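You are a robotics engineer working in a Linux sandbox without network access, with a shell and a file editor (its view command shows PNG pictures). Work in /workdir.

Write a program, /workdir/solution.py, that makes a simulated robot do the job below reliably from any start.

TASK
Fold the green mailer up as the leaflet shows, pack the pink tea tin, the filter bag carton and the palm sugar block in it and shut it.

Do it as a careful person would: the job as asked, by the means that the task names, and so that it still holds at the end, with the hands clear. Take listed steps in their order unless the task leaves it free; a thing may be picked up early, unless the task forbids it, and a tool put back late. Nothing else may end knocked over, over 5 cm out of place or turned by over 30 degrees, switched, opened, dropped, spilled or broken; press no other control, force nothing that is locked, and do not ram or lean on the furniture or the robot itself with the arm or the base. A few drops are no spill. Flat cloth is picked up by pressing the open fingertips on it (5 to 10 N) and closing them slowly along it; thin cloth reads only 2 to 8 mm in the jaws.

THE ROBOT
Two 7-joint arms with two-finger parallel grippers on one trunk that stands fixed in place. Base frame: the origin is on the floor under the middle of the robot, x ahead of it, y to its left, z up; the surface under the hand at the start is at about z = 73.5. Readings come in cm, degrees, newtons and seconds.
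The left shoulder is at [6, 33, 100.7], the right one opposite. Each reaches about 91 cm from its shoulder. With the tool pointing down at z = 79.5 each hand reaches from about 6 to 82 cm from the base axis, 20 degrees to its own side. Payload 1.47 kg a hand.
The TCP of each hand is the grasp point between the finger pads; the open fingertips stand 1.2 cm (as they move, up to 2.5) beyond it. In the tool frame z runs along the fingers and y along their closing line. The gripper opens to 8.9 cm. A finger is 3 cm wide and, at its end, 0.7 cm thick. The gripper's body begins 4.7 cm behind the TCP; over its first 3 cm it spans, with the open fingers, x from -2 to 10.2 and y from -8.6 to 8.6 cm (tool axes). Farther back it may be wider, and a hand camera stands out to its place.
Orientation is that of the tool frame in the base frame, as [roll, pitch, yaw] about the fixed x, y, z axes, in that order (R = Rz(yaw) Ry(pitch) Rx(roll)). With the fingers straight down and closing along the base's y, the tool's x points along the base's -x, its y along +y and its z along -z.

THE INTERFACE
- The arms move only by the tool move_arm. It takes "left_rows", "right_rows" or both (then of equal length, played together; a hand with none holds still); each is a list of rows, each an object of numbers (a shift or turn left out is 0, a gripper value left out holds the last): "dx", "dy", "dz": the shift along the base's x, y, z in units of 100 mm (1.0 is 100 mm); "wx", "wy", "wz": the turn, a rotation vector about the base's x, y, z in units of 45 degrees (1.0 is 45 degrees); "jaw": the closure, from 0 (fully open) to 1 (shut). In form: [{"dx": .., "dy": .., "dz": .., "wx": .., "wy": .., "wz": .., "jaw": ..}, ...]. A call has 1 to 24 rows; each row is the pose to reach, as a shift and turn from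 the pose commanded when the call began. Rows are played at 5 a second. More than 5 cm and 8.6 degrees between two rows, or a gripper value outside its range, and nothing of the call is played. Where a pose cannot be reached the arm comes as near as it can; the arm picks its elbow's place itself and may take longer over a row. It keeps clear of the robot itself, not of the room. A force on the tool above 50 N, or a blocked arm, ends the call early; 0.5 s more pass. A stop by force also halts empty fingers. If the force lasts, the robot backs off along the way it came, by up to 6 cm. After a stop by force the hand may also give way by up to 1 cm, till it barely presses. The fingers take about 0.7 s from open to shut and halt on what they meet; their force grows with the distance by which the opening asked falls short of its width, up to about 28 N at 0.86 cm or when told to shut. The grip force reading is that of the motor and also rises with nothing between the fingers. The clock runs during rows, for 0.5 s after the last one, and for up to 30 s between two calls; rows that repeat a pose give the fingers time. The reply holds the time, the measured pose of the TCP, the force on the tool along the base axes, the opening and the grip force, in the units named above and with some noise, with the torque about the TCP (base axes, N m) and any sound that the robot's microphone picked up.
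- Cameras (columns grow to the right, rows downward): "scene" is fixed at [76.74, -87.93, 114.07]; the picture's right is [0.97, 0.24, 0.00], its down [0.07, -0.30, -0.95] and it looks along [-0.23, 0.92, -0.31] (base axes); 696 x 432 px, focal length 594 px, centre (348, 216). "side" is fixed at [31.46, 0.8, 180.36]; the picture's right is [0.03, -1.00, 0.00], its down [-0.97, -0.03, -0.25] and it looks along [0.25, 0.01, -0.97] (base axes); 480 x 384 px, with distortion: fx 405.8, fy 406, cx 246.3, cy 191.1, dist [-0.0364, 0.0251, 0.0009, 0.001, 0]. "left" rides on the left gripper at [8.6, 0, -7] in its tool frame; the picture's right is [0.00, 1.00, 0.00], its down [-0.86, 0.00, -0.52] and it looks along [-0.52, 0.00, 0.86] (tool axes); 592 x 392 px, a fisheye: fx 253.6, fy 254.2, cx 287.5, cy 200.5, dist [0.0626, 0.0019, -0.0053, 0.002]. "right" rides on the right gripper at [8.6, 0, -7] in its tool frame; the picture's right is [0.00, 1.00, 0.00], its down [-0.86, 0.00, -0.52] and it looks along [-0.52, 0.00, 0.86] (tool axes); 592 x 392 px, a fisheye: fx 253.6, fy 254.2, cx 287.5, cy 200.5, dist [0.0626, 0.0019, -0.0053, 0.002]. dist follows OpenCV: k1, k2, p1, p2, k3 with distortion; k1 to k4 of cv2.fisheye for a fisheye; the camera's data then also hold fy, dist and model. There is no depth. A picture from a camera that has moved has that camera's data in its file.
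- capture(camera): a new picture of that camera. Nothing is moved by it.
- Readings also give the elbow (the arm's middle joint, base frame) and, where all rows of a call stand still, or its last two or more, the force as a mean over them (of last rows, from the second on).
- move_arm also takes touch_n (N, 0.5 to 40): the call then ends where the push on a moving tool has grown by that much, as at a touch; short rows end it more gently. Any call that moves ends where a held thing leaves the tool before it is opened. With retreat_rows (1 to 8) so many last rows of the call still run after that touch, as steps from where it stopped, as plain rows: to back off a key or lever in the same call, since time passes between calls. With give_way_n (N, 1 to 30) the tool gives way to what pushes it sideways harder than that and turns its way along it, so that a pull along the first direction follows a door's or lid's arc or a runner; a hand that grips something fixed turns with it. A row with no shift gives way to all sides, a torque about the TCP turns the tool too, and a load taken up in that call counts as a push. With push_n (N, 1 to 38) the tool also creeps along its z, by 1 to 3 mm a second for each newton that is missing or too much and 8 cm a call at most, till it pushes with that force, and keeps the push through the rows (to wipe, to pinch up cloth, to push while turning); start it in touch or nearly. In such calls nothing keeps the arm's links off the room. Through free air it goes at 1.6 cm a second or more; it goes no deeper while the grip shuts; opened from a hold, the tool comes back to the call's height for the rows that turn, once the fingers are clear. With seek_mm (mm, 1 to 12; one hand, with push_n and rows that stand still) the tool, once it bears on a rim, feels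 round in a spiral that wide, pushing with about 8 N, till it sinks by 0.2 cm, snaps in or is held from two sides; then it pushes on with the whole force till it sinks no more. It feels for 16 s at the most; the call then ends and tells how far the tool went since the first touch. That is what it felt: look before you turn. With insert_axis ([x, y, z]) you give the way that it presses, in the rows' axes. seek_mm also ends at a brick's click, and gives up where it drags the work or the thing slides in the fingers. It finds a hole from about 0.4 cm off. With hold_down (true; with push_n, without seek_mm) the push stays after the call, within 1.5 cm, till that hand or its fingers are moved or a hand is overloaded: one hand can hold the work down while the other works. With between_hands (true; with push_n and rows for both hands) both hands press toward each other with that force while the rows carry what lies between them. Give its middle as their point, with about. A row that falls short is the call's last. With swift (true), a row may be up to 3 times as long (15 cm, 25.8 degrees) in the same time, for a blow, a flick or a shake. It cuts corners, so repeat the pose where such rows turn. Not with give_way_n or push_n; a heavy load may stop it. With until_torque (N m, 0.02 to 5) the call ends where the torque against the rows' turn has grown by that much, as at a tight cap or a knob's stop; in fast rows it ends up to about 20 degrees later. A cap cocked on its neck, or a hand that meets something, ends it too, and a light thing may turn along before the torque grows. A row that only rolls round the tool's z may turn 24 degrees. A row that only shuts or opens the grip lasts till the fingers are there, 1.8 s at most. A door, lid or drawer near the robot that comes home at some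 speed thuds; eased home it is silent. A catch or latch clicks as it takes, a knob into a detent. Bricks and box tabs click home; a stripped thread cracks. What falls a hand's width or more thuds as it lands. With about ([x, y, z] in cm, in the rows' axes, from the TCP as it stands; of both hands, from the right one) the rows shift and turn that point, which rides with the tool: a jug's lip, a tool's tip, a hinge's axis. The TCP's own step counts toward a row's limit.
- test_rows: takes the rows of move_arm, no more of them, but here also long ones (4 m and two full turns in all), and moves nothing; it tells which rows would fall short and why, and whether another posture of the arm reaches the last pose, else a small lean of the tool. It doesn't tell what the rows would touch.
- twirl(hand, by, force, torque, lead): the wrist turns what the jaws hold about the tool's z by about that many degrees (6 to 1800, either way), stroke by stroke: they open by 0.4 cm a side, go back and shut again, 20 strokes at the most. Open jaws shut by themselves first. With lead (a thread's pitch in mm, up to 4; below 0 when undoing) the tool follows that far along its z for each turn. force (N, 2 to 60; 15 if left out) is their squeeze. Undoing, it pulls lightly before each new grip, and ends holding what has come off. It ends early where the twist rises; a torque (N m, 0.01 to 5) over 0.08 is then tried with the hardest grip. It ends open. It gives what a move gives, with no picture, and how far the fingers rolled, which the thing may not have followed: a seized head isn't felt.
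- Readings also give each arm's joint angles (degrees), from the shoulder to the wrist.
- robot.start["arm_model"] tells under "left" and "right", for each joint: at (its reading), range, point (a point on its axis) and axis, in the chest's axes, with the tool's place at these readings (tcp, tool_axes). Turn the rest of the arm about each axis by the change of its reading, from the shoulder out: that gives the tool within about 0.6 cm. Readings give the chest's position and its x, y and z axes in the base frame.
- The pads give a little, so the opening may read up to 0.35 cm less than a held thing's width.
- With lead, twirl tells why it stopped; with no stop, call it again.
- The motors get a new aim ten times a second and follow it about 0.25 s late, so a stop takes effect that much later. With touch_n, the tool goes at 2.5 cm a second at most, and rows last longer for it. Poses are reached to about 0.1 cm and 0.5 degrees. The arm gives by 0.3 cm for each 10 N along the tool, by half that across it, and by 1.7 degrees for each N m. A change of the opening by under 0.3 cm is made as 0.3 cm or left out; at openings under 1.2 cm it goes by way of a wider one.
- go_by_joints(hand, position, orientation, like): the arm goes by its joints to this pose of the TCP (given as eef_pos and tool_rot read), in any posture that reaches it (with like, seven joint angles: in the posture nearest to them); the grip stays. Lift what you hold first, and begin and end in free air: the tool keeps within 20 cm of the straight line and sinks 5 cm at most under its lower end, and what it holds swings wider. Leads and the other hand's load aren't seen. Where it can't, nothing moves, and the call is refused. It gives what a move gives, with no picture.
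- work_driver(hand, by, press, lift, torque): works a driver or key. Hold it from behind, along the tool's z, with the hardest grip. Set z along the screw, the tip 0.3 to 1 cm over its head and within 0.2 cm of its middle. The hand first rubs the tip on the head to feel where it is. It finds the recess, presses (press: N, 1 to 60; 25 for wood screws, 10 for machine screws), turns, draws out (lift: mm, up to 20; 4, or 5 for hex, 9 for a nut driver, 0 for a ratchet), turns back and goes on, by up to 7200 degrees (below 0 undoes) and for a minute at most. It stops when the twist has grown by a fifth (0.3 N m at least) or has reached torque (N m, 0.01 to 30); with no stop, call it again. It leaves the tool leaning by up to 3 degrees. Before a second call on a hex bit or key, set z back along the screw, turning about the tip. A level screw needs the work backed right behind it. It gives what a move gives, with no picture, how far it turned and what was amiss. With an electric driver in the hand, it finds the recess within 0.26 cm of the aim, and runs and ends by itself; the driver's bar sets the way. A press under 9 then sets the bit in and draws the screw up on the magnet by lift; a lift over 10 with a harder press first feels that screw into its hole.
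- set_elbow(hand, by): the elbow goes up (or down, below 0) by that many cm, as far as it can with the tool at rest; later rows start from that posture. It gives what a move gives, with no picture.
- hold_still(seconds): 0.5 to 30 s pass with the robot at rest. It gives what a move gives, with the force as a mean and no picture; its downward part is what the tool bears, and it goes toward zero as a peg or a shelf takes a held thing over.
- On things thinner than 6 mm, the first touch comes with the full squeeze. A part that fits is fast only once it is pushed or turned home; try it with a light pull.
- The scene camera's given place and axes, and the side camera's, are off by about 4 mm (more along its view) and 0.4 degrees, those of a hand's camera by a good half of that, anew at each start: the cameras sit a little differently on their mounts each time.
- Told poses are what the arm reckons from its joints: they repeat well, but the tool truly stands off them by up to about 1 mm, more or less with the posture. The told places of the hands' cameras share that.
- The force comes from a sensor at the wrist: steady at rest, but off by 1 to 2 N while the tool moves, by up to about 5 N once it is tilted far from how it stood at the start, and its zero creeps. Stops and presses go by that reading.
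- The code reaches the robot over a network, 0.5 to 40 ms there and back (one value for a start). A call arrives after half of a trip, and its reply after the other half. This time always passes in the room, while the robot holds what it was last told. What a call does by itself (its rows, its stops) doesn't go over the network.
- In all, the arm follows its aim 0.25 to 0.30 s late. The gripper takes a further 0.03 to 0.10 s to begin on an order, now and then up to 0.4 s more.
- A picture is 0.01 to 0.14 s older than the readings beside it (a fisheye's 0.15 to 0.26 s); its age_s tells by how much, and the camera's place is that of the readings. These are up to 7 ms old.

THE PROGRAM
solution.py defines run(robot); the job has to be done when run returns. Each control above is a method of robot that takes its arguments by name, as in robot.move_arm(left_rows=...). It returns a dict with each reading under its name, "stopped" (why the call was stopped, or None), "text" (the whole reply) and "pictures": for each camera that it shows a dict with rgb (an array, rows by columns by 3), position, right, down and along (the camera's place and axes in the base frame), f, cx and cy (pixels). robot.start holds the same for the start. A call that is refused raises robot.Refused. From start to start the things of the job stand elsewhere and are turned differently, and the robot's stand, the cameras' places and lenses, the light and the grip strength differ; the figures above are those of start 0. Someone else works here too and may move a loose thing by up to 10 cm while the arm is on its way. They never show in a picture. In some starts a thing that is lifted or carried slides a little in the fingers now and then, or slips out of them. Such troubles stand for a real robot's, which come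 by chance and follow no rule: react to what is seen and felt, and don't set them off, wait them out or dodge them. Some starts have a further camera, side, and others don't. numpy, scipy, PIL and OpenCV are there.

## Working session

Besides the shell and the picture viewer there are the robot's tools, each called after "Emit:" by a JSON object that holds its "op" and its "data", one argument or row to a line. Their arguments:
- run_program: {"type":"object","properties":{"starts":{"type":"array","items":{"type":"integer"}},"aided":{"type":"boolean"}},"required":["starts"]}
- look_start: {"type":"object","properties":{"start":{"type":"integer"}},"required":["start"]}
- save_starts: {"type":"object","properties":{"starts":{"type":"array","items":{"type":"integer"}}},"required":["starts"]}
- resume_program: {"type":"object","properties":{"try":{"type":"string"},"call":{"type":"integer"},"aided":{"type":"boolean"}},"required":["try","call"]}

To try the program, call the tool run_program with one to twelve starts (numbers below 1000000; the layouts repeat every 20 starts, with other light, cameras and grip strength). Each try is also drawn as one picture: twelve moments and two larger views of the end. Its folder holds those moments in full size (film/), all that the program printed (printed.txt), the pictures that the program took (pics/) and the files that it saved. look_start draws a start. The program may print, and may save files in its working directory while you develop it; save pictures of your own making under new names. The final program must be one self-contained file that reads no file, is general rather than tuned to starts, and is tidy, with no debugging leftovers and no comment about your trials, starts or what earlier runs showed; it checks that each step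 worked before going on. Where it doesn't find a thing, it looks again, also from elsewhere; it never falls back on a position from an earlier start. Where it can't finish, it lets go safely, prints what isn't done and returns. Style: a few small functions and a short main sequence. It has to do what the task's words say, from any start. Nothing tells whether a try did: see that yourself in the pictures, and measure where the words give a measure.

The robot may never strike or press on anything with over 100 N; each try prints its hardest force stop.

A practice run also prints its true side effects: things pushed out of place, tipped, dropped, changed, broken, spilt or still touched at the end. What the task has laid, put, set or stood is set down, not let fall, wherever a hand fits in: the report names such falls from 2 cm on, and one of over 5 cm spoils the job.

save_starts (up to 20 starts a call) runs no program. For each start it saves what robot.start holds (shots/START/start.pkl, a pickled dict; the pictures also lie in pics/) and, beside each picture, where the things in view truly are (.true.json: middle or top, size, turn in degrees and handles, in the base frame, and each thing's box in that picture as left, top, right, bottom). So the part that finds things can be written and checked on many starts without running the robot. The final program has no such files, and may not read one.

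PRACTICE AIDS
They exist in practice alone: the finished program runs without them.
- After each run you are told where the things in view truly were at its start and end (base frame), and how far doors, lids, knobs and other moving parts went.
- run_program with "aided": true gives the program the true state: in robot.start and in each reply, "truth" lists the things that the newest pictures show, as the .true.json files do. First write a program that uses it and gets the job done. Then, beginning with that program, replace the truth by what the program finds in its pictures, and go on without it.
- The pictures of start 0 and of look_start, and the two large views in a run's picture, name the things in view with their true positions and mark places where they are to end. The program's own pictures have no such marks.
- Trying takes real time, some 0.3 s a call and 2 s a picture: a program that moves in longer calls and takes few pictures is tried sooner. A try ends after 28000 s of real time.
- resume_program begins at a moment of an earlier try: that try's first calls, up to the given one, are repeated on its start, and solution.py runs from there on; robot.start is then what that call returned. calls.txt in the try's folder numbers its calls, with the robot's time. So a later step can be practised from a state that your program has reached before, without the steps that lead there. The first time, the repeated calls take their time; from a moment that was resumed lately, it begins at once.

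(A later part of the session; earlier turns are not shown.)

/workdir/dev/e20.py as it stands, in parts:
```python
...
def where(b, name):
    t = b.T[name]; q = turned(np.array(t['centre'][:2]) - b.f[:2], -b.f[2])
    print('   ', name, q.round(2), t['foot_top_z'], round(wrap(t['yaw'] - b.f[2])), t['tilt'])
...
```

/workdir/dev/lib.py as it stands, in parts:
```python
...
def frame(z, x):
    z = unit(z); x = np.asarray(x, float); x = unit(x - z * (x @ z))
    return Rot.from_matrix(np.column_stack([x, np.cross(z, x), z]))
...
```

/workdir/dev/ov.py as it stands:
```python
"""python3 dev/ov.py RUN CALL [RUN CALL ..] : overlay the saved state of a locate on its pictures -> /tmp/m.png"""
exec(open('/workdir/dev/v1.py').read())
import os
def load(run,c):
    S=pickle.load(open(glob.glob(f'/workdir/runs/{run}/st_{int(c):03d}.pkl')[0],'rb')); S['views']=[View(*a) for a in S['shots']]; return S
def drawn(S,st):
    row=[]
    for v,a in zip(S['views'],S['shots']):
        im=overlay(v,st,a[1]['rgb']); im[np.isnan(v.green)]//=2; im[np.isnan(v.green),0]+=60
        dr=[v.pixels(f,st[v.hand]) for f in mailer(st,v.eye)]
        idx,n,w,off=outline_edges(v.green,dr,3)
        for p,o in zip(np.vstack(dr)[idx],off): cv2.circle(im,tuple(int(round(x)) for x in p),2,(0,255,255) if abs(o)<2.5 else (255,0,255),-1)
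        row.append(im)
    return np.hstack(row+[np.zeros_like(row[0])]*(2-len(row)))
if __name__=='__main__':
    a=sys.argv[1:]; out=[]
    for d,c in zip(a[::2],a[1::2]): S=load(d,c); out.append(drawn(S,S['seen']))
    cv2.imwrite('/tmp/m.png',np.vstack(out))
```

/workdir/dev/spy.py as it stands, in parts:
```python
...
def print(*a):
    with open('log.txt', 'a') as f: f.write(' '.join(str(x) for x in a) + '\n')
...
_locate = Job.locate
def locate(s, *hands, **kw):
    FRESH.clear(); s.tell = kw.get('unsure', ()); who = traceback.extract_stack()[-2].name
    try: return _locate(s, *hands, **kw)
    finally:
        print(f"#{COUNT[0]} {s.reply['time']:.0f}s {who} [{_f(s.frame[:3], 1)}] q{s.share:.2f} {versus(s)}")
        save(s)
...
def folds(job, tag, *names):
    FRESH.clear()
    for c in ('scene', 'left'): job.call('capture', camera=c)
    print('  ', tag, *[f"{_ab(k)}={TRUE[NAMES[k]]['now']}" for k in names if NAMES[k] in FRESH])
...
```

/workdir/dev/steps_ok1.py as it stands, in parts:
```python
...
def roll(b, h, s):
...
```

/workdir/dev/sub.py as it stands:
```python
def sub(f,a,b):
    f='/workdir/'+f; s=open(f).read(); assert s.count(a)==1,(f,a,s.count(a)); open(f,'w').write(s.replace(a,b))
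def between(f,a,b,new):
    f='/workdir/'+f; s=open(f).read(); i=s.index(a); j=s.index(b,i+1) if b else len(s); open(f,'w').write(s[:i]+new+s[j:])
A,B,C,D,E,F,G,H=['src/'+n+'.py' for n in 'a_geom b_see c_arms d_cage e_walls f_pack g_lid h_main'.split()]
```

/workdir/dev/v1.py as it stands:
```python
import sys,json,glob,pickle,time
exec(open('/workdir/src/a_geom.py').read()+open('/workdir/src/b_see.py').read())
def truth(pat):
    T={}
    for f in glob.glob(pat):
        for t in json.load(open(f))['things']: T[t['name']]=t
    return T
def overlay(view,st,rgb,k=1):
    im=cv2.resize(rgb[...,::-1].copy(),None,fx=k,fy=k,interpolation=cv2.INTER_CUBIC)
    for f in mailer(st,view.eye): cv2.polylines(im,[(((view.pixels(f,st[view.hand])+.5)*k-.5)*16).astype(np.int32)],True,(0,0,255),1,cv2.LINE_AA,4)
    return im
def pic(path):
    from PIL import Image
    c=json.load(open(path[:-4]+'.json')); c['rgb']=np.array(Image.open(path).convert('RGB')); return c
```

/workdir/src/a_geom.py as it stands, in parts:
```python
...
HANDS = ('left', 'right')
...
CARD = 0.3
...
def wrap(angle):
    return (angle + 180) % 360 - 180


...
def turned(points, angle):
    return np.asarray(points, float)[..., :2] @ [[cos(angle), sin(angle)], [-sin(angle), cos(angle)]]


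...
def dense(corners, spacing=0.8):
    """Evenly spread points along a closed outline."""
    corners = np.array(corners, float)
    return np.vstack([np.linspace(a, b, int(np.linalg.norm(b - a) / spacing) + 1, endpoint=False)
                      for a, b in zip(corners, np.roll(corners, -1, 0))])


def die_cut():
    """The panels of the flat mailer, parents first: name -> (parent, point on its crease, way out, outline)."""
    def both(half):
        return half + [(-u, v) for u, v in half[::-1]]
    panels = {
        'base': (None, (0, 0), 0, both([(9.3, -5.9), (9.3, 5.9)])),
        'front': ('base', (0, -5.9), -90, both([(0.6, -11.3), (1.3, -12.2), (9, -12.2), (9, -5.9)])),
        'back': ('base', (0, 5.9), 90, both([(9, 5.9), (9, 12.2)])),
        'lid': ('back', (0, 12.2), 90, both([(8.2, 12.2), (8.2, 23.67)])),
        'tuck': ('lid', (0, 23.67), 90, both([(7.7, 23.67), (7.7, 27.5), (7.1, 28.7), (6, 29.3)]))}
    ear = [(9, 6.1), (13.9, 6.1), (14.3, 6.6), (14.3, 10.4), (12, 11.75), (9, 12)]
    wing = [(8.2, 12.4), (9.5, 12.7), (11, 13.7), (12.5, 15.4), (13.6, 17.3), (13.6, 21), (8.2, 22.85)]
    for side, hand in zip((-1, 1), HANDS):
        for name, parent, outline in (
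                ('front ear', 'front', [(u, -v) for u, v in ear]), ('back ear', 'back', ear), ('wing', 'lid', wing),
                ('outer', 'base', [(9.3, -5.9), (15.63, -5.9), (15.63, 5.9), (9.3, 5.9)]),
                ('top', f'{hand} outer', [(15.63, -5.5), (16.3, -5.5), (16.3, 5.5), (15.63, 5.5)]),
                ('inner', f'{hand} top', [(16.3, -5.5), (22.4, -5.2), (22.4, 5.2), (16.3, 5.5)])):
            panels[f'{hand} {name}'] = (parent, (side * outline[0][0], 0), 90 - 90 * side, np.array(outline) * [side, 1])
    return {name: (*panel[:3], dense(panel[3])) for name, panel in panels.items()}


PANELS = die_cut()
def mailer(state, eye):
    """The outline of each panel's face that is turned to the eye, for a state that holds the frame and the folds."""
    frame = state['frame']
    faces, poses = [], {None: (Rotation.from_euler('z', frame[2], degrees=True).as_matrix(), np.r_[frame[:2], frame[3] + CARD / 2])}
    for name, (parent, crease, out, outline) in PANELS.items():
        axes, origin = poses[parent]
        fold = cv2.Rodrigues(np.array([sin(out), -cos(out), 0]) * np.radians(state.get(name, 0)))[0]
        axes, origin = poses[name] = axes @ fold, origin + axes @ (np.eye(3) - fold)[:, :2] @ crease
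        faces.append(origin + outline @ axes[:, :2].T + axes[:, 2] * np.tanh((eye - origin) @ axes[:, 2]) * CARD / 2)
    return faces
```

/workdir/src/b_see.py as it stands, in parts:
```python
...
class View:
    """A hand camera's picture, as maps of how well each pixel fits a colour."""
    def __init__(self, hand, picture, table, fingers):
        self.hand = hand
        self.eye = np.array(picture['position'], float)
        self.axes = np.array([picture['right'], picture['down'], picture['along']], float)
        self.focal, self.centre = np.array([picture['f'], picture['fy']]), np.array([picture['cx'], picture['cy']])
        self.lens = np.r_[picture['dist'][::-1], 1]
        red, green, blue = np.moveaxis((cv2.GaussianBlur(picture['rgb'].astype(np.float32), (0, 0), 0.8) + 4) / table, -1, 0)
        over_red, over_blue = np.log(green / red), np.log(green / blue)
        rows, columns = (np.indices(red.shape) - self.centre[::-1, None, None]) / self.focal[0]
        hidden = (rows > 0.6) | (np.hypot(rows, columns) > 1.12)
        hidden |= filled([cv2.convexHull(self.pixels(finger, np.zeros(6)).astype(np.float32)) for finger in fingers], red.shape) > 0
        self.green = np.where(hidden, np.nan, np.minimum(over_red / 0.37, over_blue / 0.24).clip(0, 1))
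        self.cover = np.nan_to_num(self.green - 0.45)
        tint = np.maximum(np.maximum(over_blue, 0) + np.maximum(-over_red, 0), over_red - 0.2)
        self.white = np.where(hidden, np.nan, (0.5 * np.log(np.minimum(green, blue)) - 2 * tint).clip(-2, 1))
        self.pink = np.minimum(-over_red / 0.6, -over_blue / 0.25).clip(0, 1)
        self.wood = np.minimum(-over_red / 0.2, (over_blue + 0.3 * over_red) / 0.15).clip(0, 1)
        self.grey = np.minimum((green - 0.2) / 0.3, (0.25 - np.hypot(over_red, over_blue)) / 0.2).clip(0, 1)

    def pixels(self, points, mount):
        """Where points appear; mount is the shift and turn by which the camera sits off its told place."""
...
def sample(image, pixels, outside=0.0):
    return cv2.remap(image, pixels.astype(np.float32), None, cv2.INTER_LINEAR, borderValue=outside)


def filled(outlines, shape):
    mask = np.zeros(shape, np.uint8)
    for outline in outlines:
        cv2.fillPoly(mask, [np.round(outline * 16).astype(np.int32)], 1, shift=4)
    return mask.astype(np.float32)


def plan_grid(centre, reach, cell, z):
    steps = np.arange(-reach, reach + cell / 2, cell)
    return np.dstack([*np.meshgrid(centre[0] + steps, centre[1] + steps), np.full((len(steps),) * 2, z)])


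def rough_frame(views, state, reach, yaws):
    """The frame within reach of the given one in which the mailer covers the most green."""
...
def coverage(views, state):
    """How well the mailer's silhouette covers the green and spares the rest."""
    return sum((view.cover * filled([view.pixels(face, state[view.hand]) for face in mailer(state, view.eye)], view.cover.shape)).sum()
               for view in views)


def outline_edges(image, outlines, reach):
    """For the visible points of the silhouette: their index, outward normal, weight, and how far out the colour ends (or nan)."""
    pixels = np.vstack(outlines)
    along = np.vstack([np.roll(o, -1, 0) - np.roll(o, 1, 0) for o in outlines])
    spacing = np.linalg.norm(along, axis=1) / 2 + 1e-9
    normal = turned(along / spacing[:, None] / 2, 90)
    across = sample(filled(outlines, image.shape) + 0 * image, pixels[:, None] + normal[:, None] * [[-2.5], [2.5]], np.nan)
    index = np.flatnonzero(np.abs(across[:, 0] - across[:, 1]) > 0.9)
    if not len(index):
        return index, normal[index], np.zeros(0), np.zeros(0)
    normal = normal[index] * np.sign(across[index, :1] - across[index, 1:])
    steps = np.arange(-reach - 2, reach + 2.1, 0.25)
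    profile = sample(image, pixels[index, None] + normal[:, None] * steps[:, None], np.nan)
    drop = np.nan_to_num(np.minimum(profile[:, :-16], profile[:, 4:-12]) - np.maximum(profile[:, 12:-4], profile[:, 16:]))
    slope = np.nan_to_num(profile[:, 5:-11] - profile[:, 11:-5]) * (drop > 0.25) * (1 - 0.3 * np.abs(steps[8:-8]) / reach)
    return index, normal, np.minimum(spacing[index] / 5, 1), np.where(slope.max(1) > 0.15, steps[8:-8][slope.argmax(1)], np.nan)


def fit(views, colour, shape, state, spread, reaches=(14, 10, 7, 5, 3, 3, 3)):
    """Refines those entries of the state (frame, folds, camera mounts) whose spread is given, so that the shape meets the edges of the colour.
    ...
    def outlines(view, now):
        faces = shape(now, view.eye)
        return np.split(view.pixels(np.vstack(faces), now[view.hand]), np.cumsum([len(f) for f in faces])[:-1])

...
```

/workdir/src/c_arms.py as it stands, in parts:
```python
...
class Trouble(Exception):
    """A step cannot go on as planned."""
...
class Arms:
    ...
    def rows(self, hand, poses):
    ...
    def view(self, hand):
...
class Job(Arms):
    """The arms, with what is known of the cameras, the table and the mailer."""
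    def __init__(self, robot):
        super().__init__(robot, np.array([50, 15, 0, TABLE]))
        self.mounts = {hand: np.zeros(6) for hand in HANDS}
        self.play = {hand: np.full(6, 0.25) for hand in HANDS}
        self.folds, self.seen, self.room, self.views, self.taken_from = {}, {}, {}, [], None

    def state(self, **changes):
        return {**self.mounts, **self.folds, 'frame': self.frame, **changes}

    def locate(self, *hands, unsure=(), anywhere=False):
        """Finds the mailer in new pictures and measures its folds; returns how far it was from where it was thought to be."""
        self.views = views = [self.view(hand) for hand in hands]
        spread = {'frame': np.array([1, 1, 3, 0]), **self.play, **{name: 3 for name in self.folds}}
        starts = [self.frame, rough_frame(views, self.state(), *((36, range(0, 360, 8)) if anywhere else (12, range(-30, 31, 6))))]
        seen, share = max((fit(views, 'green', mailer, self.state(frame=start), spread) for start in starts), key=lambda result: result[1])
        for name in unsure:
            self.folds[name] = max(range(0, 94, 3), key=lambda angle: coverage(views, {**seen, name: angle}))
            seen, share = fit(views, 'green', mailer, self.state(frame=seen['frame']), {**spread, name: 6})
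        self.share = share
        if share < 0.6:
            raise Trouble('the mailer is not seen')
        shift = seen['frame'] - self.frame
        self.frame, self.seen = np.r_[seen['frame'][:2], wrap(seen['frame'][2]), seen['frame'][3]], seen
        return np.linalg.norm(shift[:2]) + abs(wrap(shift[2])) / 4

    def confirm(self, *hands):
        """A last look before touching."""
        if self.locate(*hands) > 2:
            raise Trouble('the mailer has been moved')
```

View /tmp/m.png

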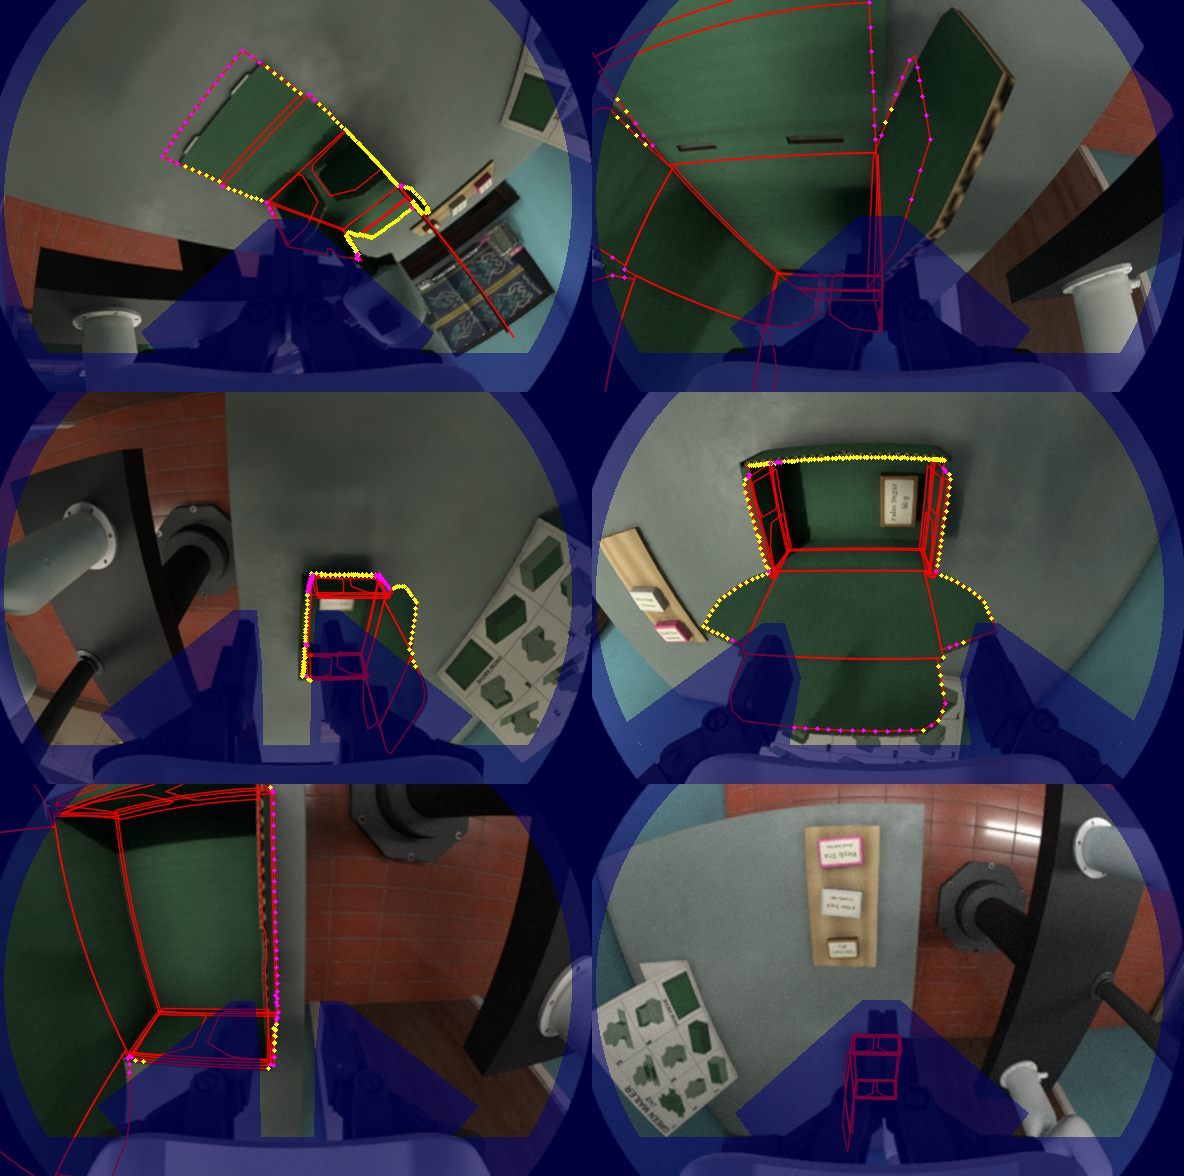

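```bash
cd /workdir; cat > dev/v5.py <<'E'
"""offline test of Job.locate on saved states: python3 dev/v5.py 'glob' [big]"""
import sys,re,os
exec(open('/workdir/dev/v1.py').read()+open('/workdir/src/c_arms.py').read())
from multiprocessing import Pool
def cases(pat):
    out=[]
    for d in sorted(glob.glob('/workdir/runs/'+pat)):
        for l in open(d+'/log.txt'):
            m=re.match(r'#(\d+) \d+s (\w+) \[.*q([\d.]+) err\[(.*?),(.*?) (.*?)\]',l)
            if m and int(m[1])<LAST.get(d.split('/')[-1],999): out.append((d,int(m[1]),m[2],*map(float,m.groups()[2:])))
    return out
LAST={'064_start20':150,'064_start35':155,'064_start32':180,'064_start39':357}
def prepare(d,c):
    S=pickle.load(open(f'{d}/st_{c:03d}.pkl','rb')); job=Job.__new__(Job); job.__dict__.update(S)
    V={a[0]:View(*a) for a in S['shots']}; job.view=lambda h:V[h]; m=S['truth']['green mailer']
    if 'adapt' in globals(): adapt(job)
    return job,list(V),np.r_[m['centre'][:2],m['yaw'],73.5]
def one(a):
    (d,c,who,*old),big=a; job,hands,T=prepare(d,c); rng=np.random.default_rng(c)
    held=who in ('steady','close_side')
    job.frame=T+rng.normal(0,1,4)*([0.3,0.3,1,0])
    if big and not held: job.frame=T+np.r_[turned([rng.uniform(3,10),0],rng.uniform(0,360)),rng.uniform(-20,20),0]
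    t0=time.time(); ok=True
    try: job.locate(*hands,**({'held':True} if held and 'held' in Job.locate.__code__.co_varnames else {}))
    except Trouble: ok=False
    return (d[-11:],c,who,ok,job.share,*turned(job.frame[:2]-T[:2],-T[2]),wrap(job.frame[2]-T[2]),time.time()-t0,*old)
if os.path.exists('/workdir/dev/adapt.py'): exec(open('/workdir/dev/adapt.py').read())
if __name__=='__main__':
    C=cases(sys.argv[1]); big=len(sys.argv)>2; cv2.setNumThreads(1)
    R=Pool(2).map(one,[(c,big) for c in C])
    for who in sorted({r[2] for r in R}):
        A=np.array([r[3:] for r in R if r[2]==who],float)
        print(f'{who:11} n{len(A):3} lost{(A[:,0]==0).sum():.0f} minq {A[:,1].min():.2f} rms',np.sqrt((A[:,2:5]**2).mean(0)).round(2),'max',np.abs(A[:,2:5]).max(0).round(2),'| was rms',np.sqrt((A[:,7:10]**2).mean(0)).round(2),f't{A[:,5].mean():.1f}')
    for r in sorted(R,key=lambda r:-(np.hypot(r[5],r[6])+abs(r[7])/5+9*(not r[3])))[:8]: print(*r[:4],*[f'{x:.2f}' for x in r[4:8]])
E
export OMP_NUM_THREADS=1 OPENBLAS_NUM_THREADS=1; time python3 dev/v5.py '064*'
```

```text
check_fold  n 24 lost0 minq 0.74 rms [0.14 0.15 0.44] max [0.36 0.29 1.08] | was rms [0.15 0.14 0.5 ] t0.2
close_side  n  9 lost0 minq 0.70 rms [0.11 0.09 0.73] max [0.22 0.15 1.28] | was rms [0.75 0.09 0.79] t0.3
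confirm     n 66 lost0 minq 0.60 rms [0.17 0.33 0.67] max [0.83 1.23 2.42] | was rms [0.13 0.35 0.65] t0.3
overview    n 41 lost0 minq 0.89 rms [0.13 0.09 0.37] max [0.48 0.21 1.17] | was rms [0.13 0.1  0.35] t0.4
pack        n  7 lost0 minq 0.79 rms [0.11 0.19 0.57] max [0.2  0.22 0.84] | was rms [0.11 0.19 0.59] t0.4
put         n 14 lost0 minq 0.75 rms [0.11 0.35 1.32] max [0.23 0.57 2.49] | was rms [0.12 0.35 1.33] t0.4
stand_by    n 36 lost0 minq 0.82 rms [0.12 0.35 0.55] max [0.26 0.82 2.09] | was rms [0.12 0.39 0.58] t0.3
steady      n 12 lost0 minq 0.77 rms [0.08 0.07 0.44] max [0.17 0.12 0.77] | was rms [0.08 0.09 0.46] t0.3
064_start31 230 confirm True 0.81 -0.48 1.23 0.87
064_start20 134 confirm True 0.73 -0.10 0.96 1.35
064_start39 254 confirm True 0.89 -0.83 0.65 -0.50
064_start31 255 stand_by True 0.84 -0.16 0.68 2.09
064_start32 162 confirm True 0.75 0.15 0.66 2.00
064_start31 335 put True 0.82 -0.04 0.57 2.42
064_start31 270 put True 0.82 -0.03 0.57 2.26
064_start31 247 confirm True 0.93 -0.16 0.93 0.40
real	0m38.815s
user	1m11.308s
sys	0m1.455s
```

```bash
cd /workdir; cat > dev/ov2.py <<'E'
"""python3 dev/ov2.py RUN CALL .. : true pose overlay, zoomed, with the green map beside it"""
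exec(open('/workdir/dev/v5.py').read().split("if __name__")[0])
NAMES = {'front': 'front wall', 'back': 'back wall', 'lid': 'lid', 'tuck': 'tuck flap'}
for _h in HANDS:
    for _a, _b in (('front ear', 'front ear'), ('back ear', 'back ear'), ('wing', 'lid wing'), ('outer', 'outer wall'), ('top', 'wall top'), ('inner', 'inner wall')): NAMES[f'{_h} {_a}'] = f'{_h} {_b}'
a=sys.argv[1:]; rows=[]
for d,c in zip(a[::2],a[1::2]):
    job,hands,T=prepare('/workdir/runs/'+d,int(c)); st={**job.state(frame=T),**{k:job.truth[n]['now'] for k,n in NAMES.items() if n in job.truth and (k in job.folds or k in ('lid','tuck'))}}; row=[]
    for h,s in zip(hands,job.shots):
        v=job.view(h); dr=[v.pixels(f,st[h]) for f in mailer(st,v.eye)]; P=np.vstack(dr); P=P[(P>0).all(1)&(P<[592,392]).all(1)]
        if not len(P): P=np.array([[100,100],[300,300]])
        c0=(P.min(0)+P.max(0))/2; r=np.ptp(P,axis=0).max()/2+10; k=190/r; M=np.array([[k,0,190-k*c0[0]],[0,k,190-k*c0[1]]])
        im=cv2.warpAffine(((s[1]['rgb'][...,::-1]/255)**0.6*255).astype(np.uint8),M,(380,380)); g=cv2.cvtColor(cv2.warpAffine((np.nan_to_num(v.green,nan=0.3)*255).astype(np.uint8),M,(380,380)),8)
        idx,n,w,off=outline_edges(v.green,dr,7)
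        for p,nn,o in zip(np.vstack(dr)[idx],n,off):
            q=M@np.r_[p,1]; cv2.circle(g,tuple(int(round(x)) for x in q),1,(0,0,255) if o==o else (255,0,255),-1)
            if o==o: cv2.line(g,tuple(int(round(x)) for x in q),tuple(int(round(x)) for x in q+nn*o*k),(0,200,0))
        row+=[im,g]
    rows.append(np.hstack(row))
cv2.imwrite('/tmp/m.png',np.vstack(rows))
E
python3 dev/ov2.py 064_start31 255 064_start31 335 064_start20 134
```

```text
(no output)
```

View /tmp/m.png

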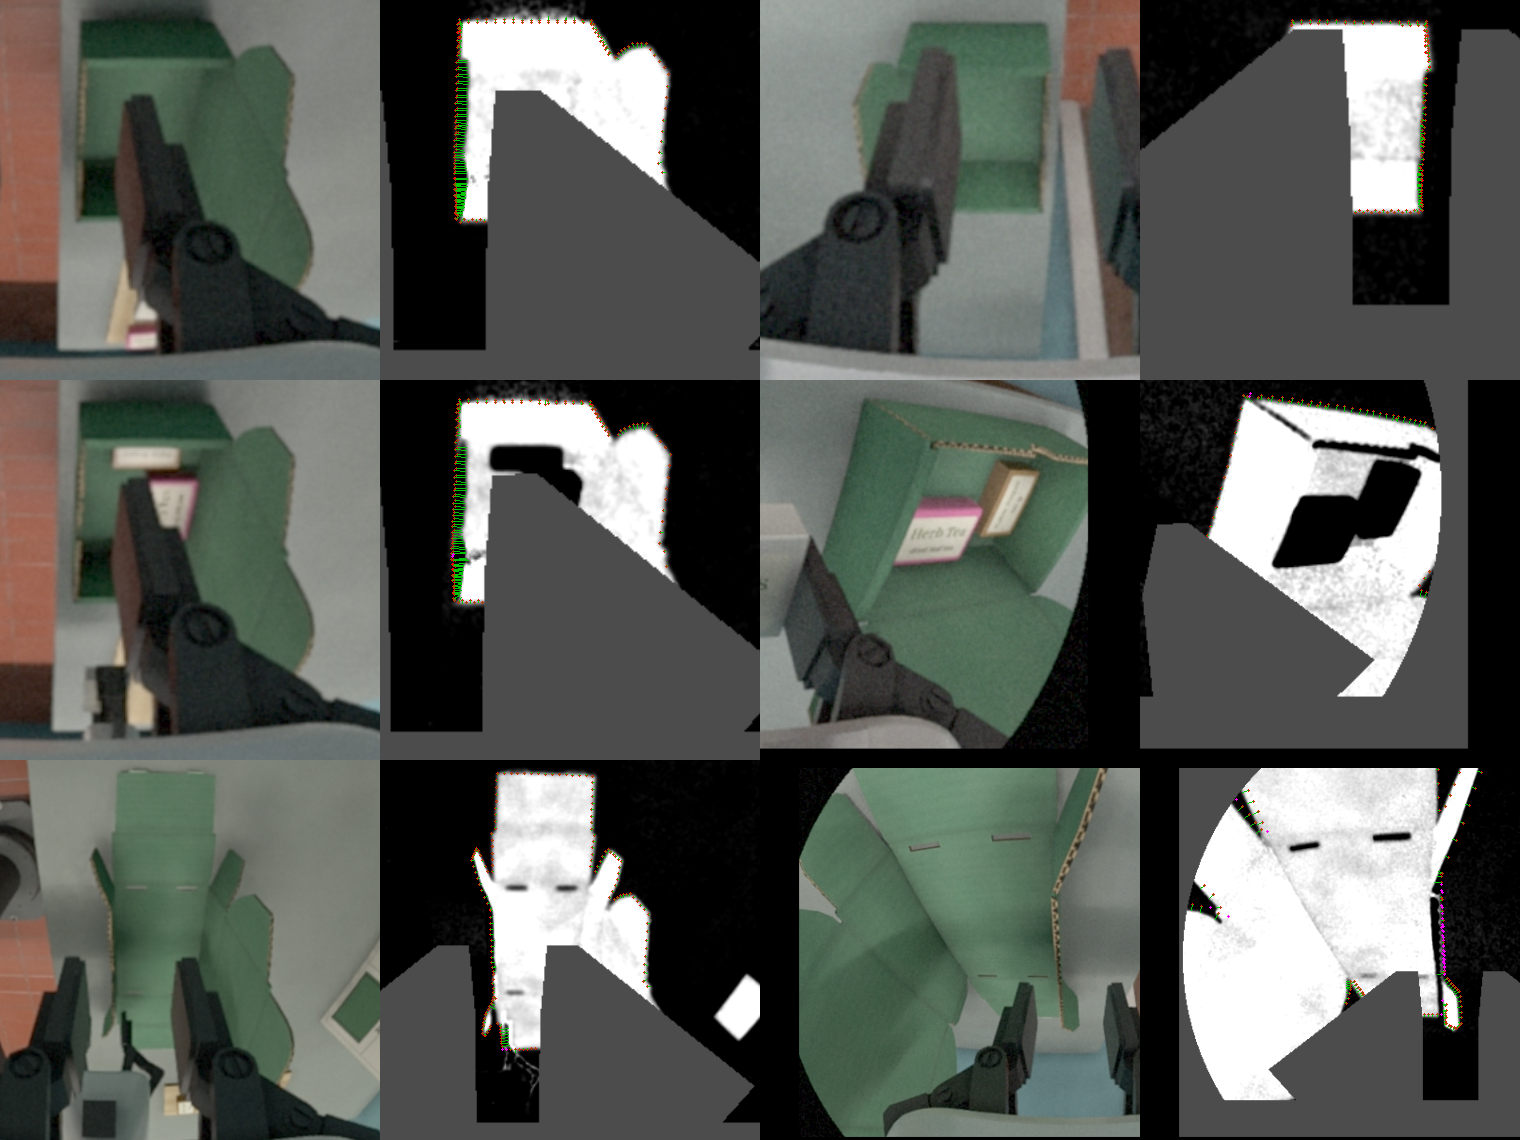

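```bash
cd /workdir; cat > /tmp/e.py <<'E'
exec(open('/workdir/dev/sub.py').read())
sub(A,'''    """The outline of each panel's face that is turned to the eye, for a state that holds the frame and the folds."""''','''    """The outline of each panel as the eye sees it, for a state that holds the frame and the folds."""''')
sub(A,"""        faces.append(origin + outline @ axes[:, :2].T + axes[:, 2] * np.tanh((eye - origin) @ axes[:, 2]) * CARD / 2)
""","""        sight = (eye - origin) @ axes
        edge_shown = np.tanh(((sight[:2] - outline) * rim).sum(1))
        faces.append(origin + np.c_[outline, -edge_shown * np.tanh(sight[2]) * CARD / 2] @ axes.T)
""")
sub(A,"(parent, crease, out, outline) in PANELS","(parent, crease, out, outline, rim) in PANELS")
sub(A,"    return {name: (*panel[:3], dense(panel[3])) for name, panel in panels.items()}","    return {name: (*panel[:3], dense(panel[3]), outward(dense(panel[3]))) for name, panel in panels.items()}")
sub(A,"(parent, point on its crease, way out, outline)","(parent, point on its crease, way out, outline, its normals)")
sub(A,'''def die_cut():''','''def outward(outline):
    """The outward normals of a closed outline, as long as the spacing of its points."""
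    normal = turned(np.roll(outline, -1, 0) - np.roll(outline, 1, 0), 90) / 2
    return normal * np.sign((normal * outline).sum())


def die_cut():''')
sub(B,"""        self.cover = np.nan_to_num(self.green - 0.45)
""","""        cut_edge = cv2.morphologyEx((over_blue / 0.24).clip(0, 1) * (green > 0.15), cv2.MORPH_TOPHAT, np.ones((11, 11)))
        self.card = np.maximum(self.green, np.minimum(cut_edge, cv2.dilate(np.nan_to_num(self.green), np.ones((11, 11)))))
        self.card = np.where(hidden, np.nan, cv2.morphologyEx(np.nan_to_num(self.card), cv2.MORPH_CLOSE, np.ones((3, 3))))
        self.cover = np.nan_to_num(self.green - 0.45)
""")
between(B,"def filled","\n\n\ndef plan_grid",'''def filled(outlines, shape, fine=1):
    """The share of each pixel that lies within any of the outlines."""
    mask = np.zeros(np.multiply(shape, fine), np.uint8)
    for outline in outlines:
        cv2.fillPoly(mask, [np.round(((outline + 0.5) * fine - 0.5) * 16).astype(np.int32)], 255, shift=4)
    return cv2.resize(mask, shape[::-1], interpolation=cv2.INTER_AREA) / np.float32(255)''')
between(B,"def outline_edges","\n\n\ndef fit",'''def outline_edges(image, outlines, reach):
    """For the visible points of the silhouette: their index, outward normal, weight, and how far out the colour ends (or nan)."""
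    pixels, normal = np.vstack(outlines), np.vstack([outward(outline) for outline in outlines])
    spacing = np.linalg.norm(normal, axis=1) + 1e-9
    normal = normal / spacing[:, None]
    across = sample(filled(outlines, image.shape, 4) + 0 * image, pixels[:, None] + normal[:, None] * np.arange(-2.5, 3)[:, None], np.nan)
    drawn = across.sum(1) - 3
    index = np.flatnonzero((across[:, 0] - across[:, -1] > 0.9) & (drawn < 1))
    steps = np.arange(-reach - 2, reach + 2.1, 0.25)
    profile = sample(image, pixels[:, None] + normal[:, None] * steps[:, None], np.nan)[index]
    drop = np.nan_to_num(np.minimum(profile[:, :-16], profile[:, 4:-12]) - np.maximum(profile[:, 12:-4], profile[:, 16:]))
    slope = np.nan_to_num(profile[:, 5:-11] - profile[:, 11:-5]) * (drop > 0.25) * (1 - 0.3 * np.abs(steps[8:-8]) / reach)
    offset = np.where(slope.max(1) > 0.15, steps[8:-8][slope.argmax(1)] - drawn[index], np.nan)
    return index, normal[index], np.minimum(spacing[index] / 5, 1), offset''')
between(C,"    def locate","\n\n    def confirm",'''    def locate(self, *hands, unsure=(), anywhere=False, held=False):
        """Finds the mailer in new pictures and measures its folds; returns how far it was from where it was thought to be."""
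        self.views = views = [self.view(hand) for hand in hands]
        spread = {'frame': np.array([0.2, 0.2, 1, 0] if held else [1, 1, 3, 0]), **self.play,
                  **{name: 5 if 'ear' in name else 2 for name in self.folds if name not in self.latched}}
        seen, share = fit(views, 'card', mailer, self.state(), spread)
        if not held:
            rough = rough_frame(views, self.state(), *((36, range(0, 360, 8)) if anywhere else (12, range(-30, 31, 6))))
            rival, rival_share = fit(views, 'card', mailer, self.state(frame=rough), spread)
            if coverage(views, rival) > coverage(views, seen) + 0.02 * abs(coverage(views, seen)):
                seen, share = rival, rival_share
        for name in unsure:
            self.folds[name] = max(range(0, 94, 3), key=lambda angle: coverage(views, {**seen, name: angle}))
            seen, share = fit(views, 'card', mailer, self.state(frame=seen['frame']), {**spread, name: 6})
        self.share = share
        if share < 0.5:
            raise Trouble('the mailer is not seen')
        shift = seen['frame'] - self.frame
        self.frame, self.seen = np.r_[seen['frame'][:2], wrap(seen['frame'][2]), seen['frame'][3]], seen
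        return np.linalg.norm(shift[:2]) + abs(wrap(shift[2])) / 4''')
sub(C,"self.folds, self.seen, self.room, self.views, self.taken_from = {}, {}, {}, [], None","self.folds, self.latched, self.seen, self.room, self.views, self.taken_from = {}, {}, {}, {}, [], None")
sub(C,"{**self.mounts, **self.folds, 'frame'","{**self.mounts, **self.folds, **self.latched, 'frame'")
sub(D,"fit(views, 'green', mailer","fit(views, 'card', mailer")
E
python3 /tmp/e.py; sed -i 's/v\.green/v.card/g' dev/ov.py dev/ov2.py
cat > dev/adapt.py <<'E'
def adapt(job):
    if hasattr(job,'latched'): return
    job.latched={}
    for k,v in list(job.folds.items()):
        if 'ear' in k and v<0: job.folds[k]=-20
    for h in HANDS:
        if f'{h} outer' in job.folds: job.latched.update({k:90 for k in ('front','back',f'{h} outer',f'{h} top',f'{h} inner',f'{h} front ear',f'{h} back ear')})
E
export OMP_NUM_THREADS=1 OPENBLAS_NUM_THREADS=1; time python3 dev/v5.py '064*'
```

```text
check_fold  n 24 lost0 minq 0.51 rms [0.3  0.23 0.52] max [0.73 0.4  1.44] | was rms [0.15 0.14 0.5 ] t0.4
close_side  n  9 lost0 minq 0.66 rms [0.11 0.1  0.54] max [0.27 0.2  0.9 ] | was rms [0.75 0.09 0.79] t0.2
confirm     n 66 lost0 minq 0.68 rms [0.15 0.2  0.5 ] max [0.41 0.78 2.32] | was rms [0.13 0.35 0.65] t0.4
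overview    n 41 lost0 minq 0.89 rms [0.12 0.17 0.32] max [0.26 0.44 0.64] | was rms [0.13 0.1  0.35] t0.5
pack        n  7 lost0 minq 0.80 rms [0.05 0.25 0.22] max [0.11 0.29 0.29] | was rms [0.11 0.19 0.59] t0.3
put         n 14 lost0 minq 0.81 rms [0.12 0.26 0.3 ] max [0.2  0.4  0.65] | was rms [0.12 0.35 1.33] t0.4
stand_by    n 36 lost0 minq 0.81 rms [0.11 0.23 0.54] max [0.23 0.58 1.74] | was rms [0.12 0.39 0.58] t0.4
steady      n 12 lost0 minq 0.69 rms [0.08 0.12 0.51] max [0.19 0.27 0.93] | was rms [0.08 0.09 0.46] t0.2
064_start39 157 check_fold True 0.69 0.73 -0.40 0.78
064_start20 105 check_fold True 0.51 0.72 -0.36 0.49
064_start31 193 stand_by True 0.85 0.04 0.53 -1.74
064_start39 254 confirm True 0.72 -0.27 0.78 -0.25
064_start39 217 stand_by True 0.93 -0.19 0.58 -1.28
064_start35 109 check_fold True 0.61 0.61 -0.04 -0.72
064_start31 404 confirm True 0.81 -0.03 0.29 -2.32
064_start26 145 stand_by True 0.90 0.12 0.58 -0.71
real	0m46.241s
user	1m25.114s
sys	0m1.622s
```

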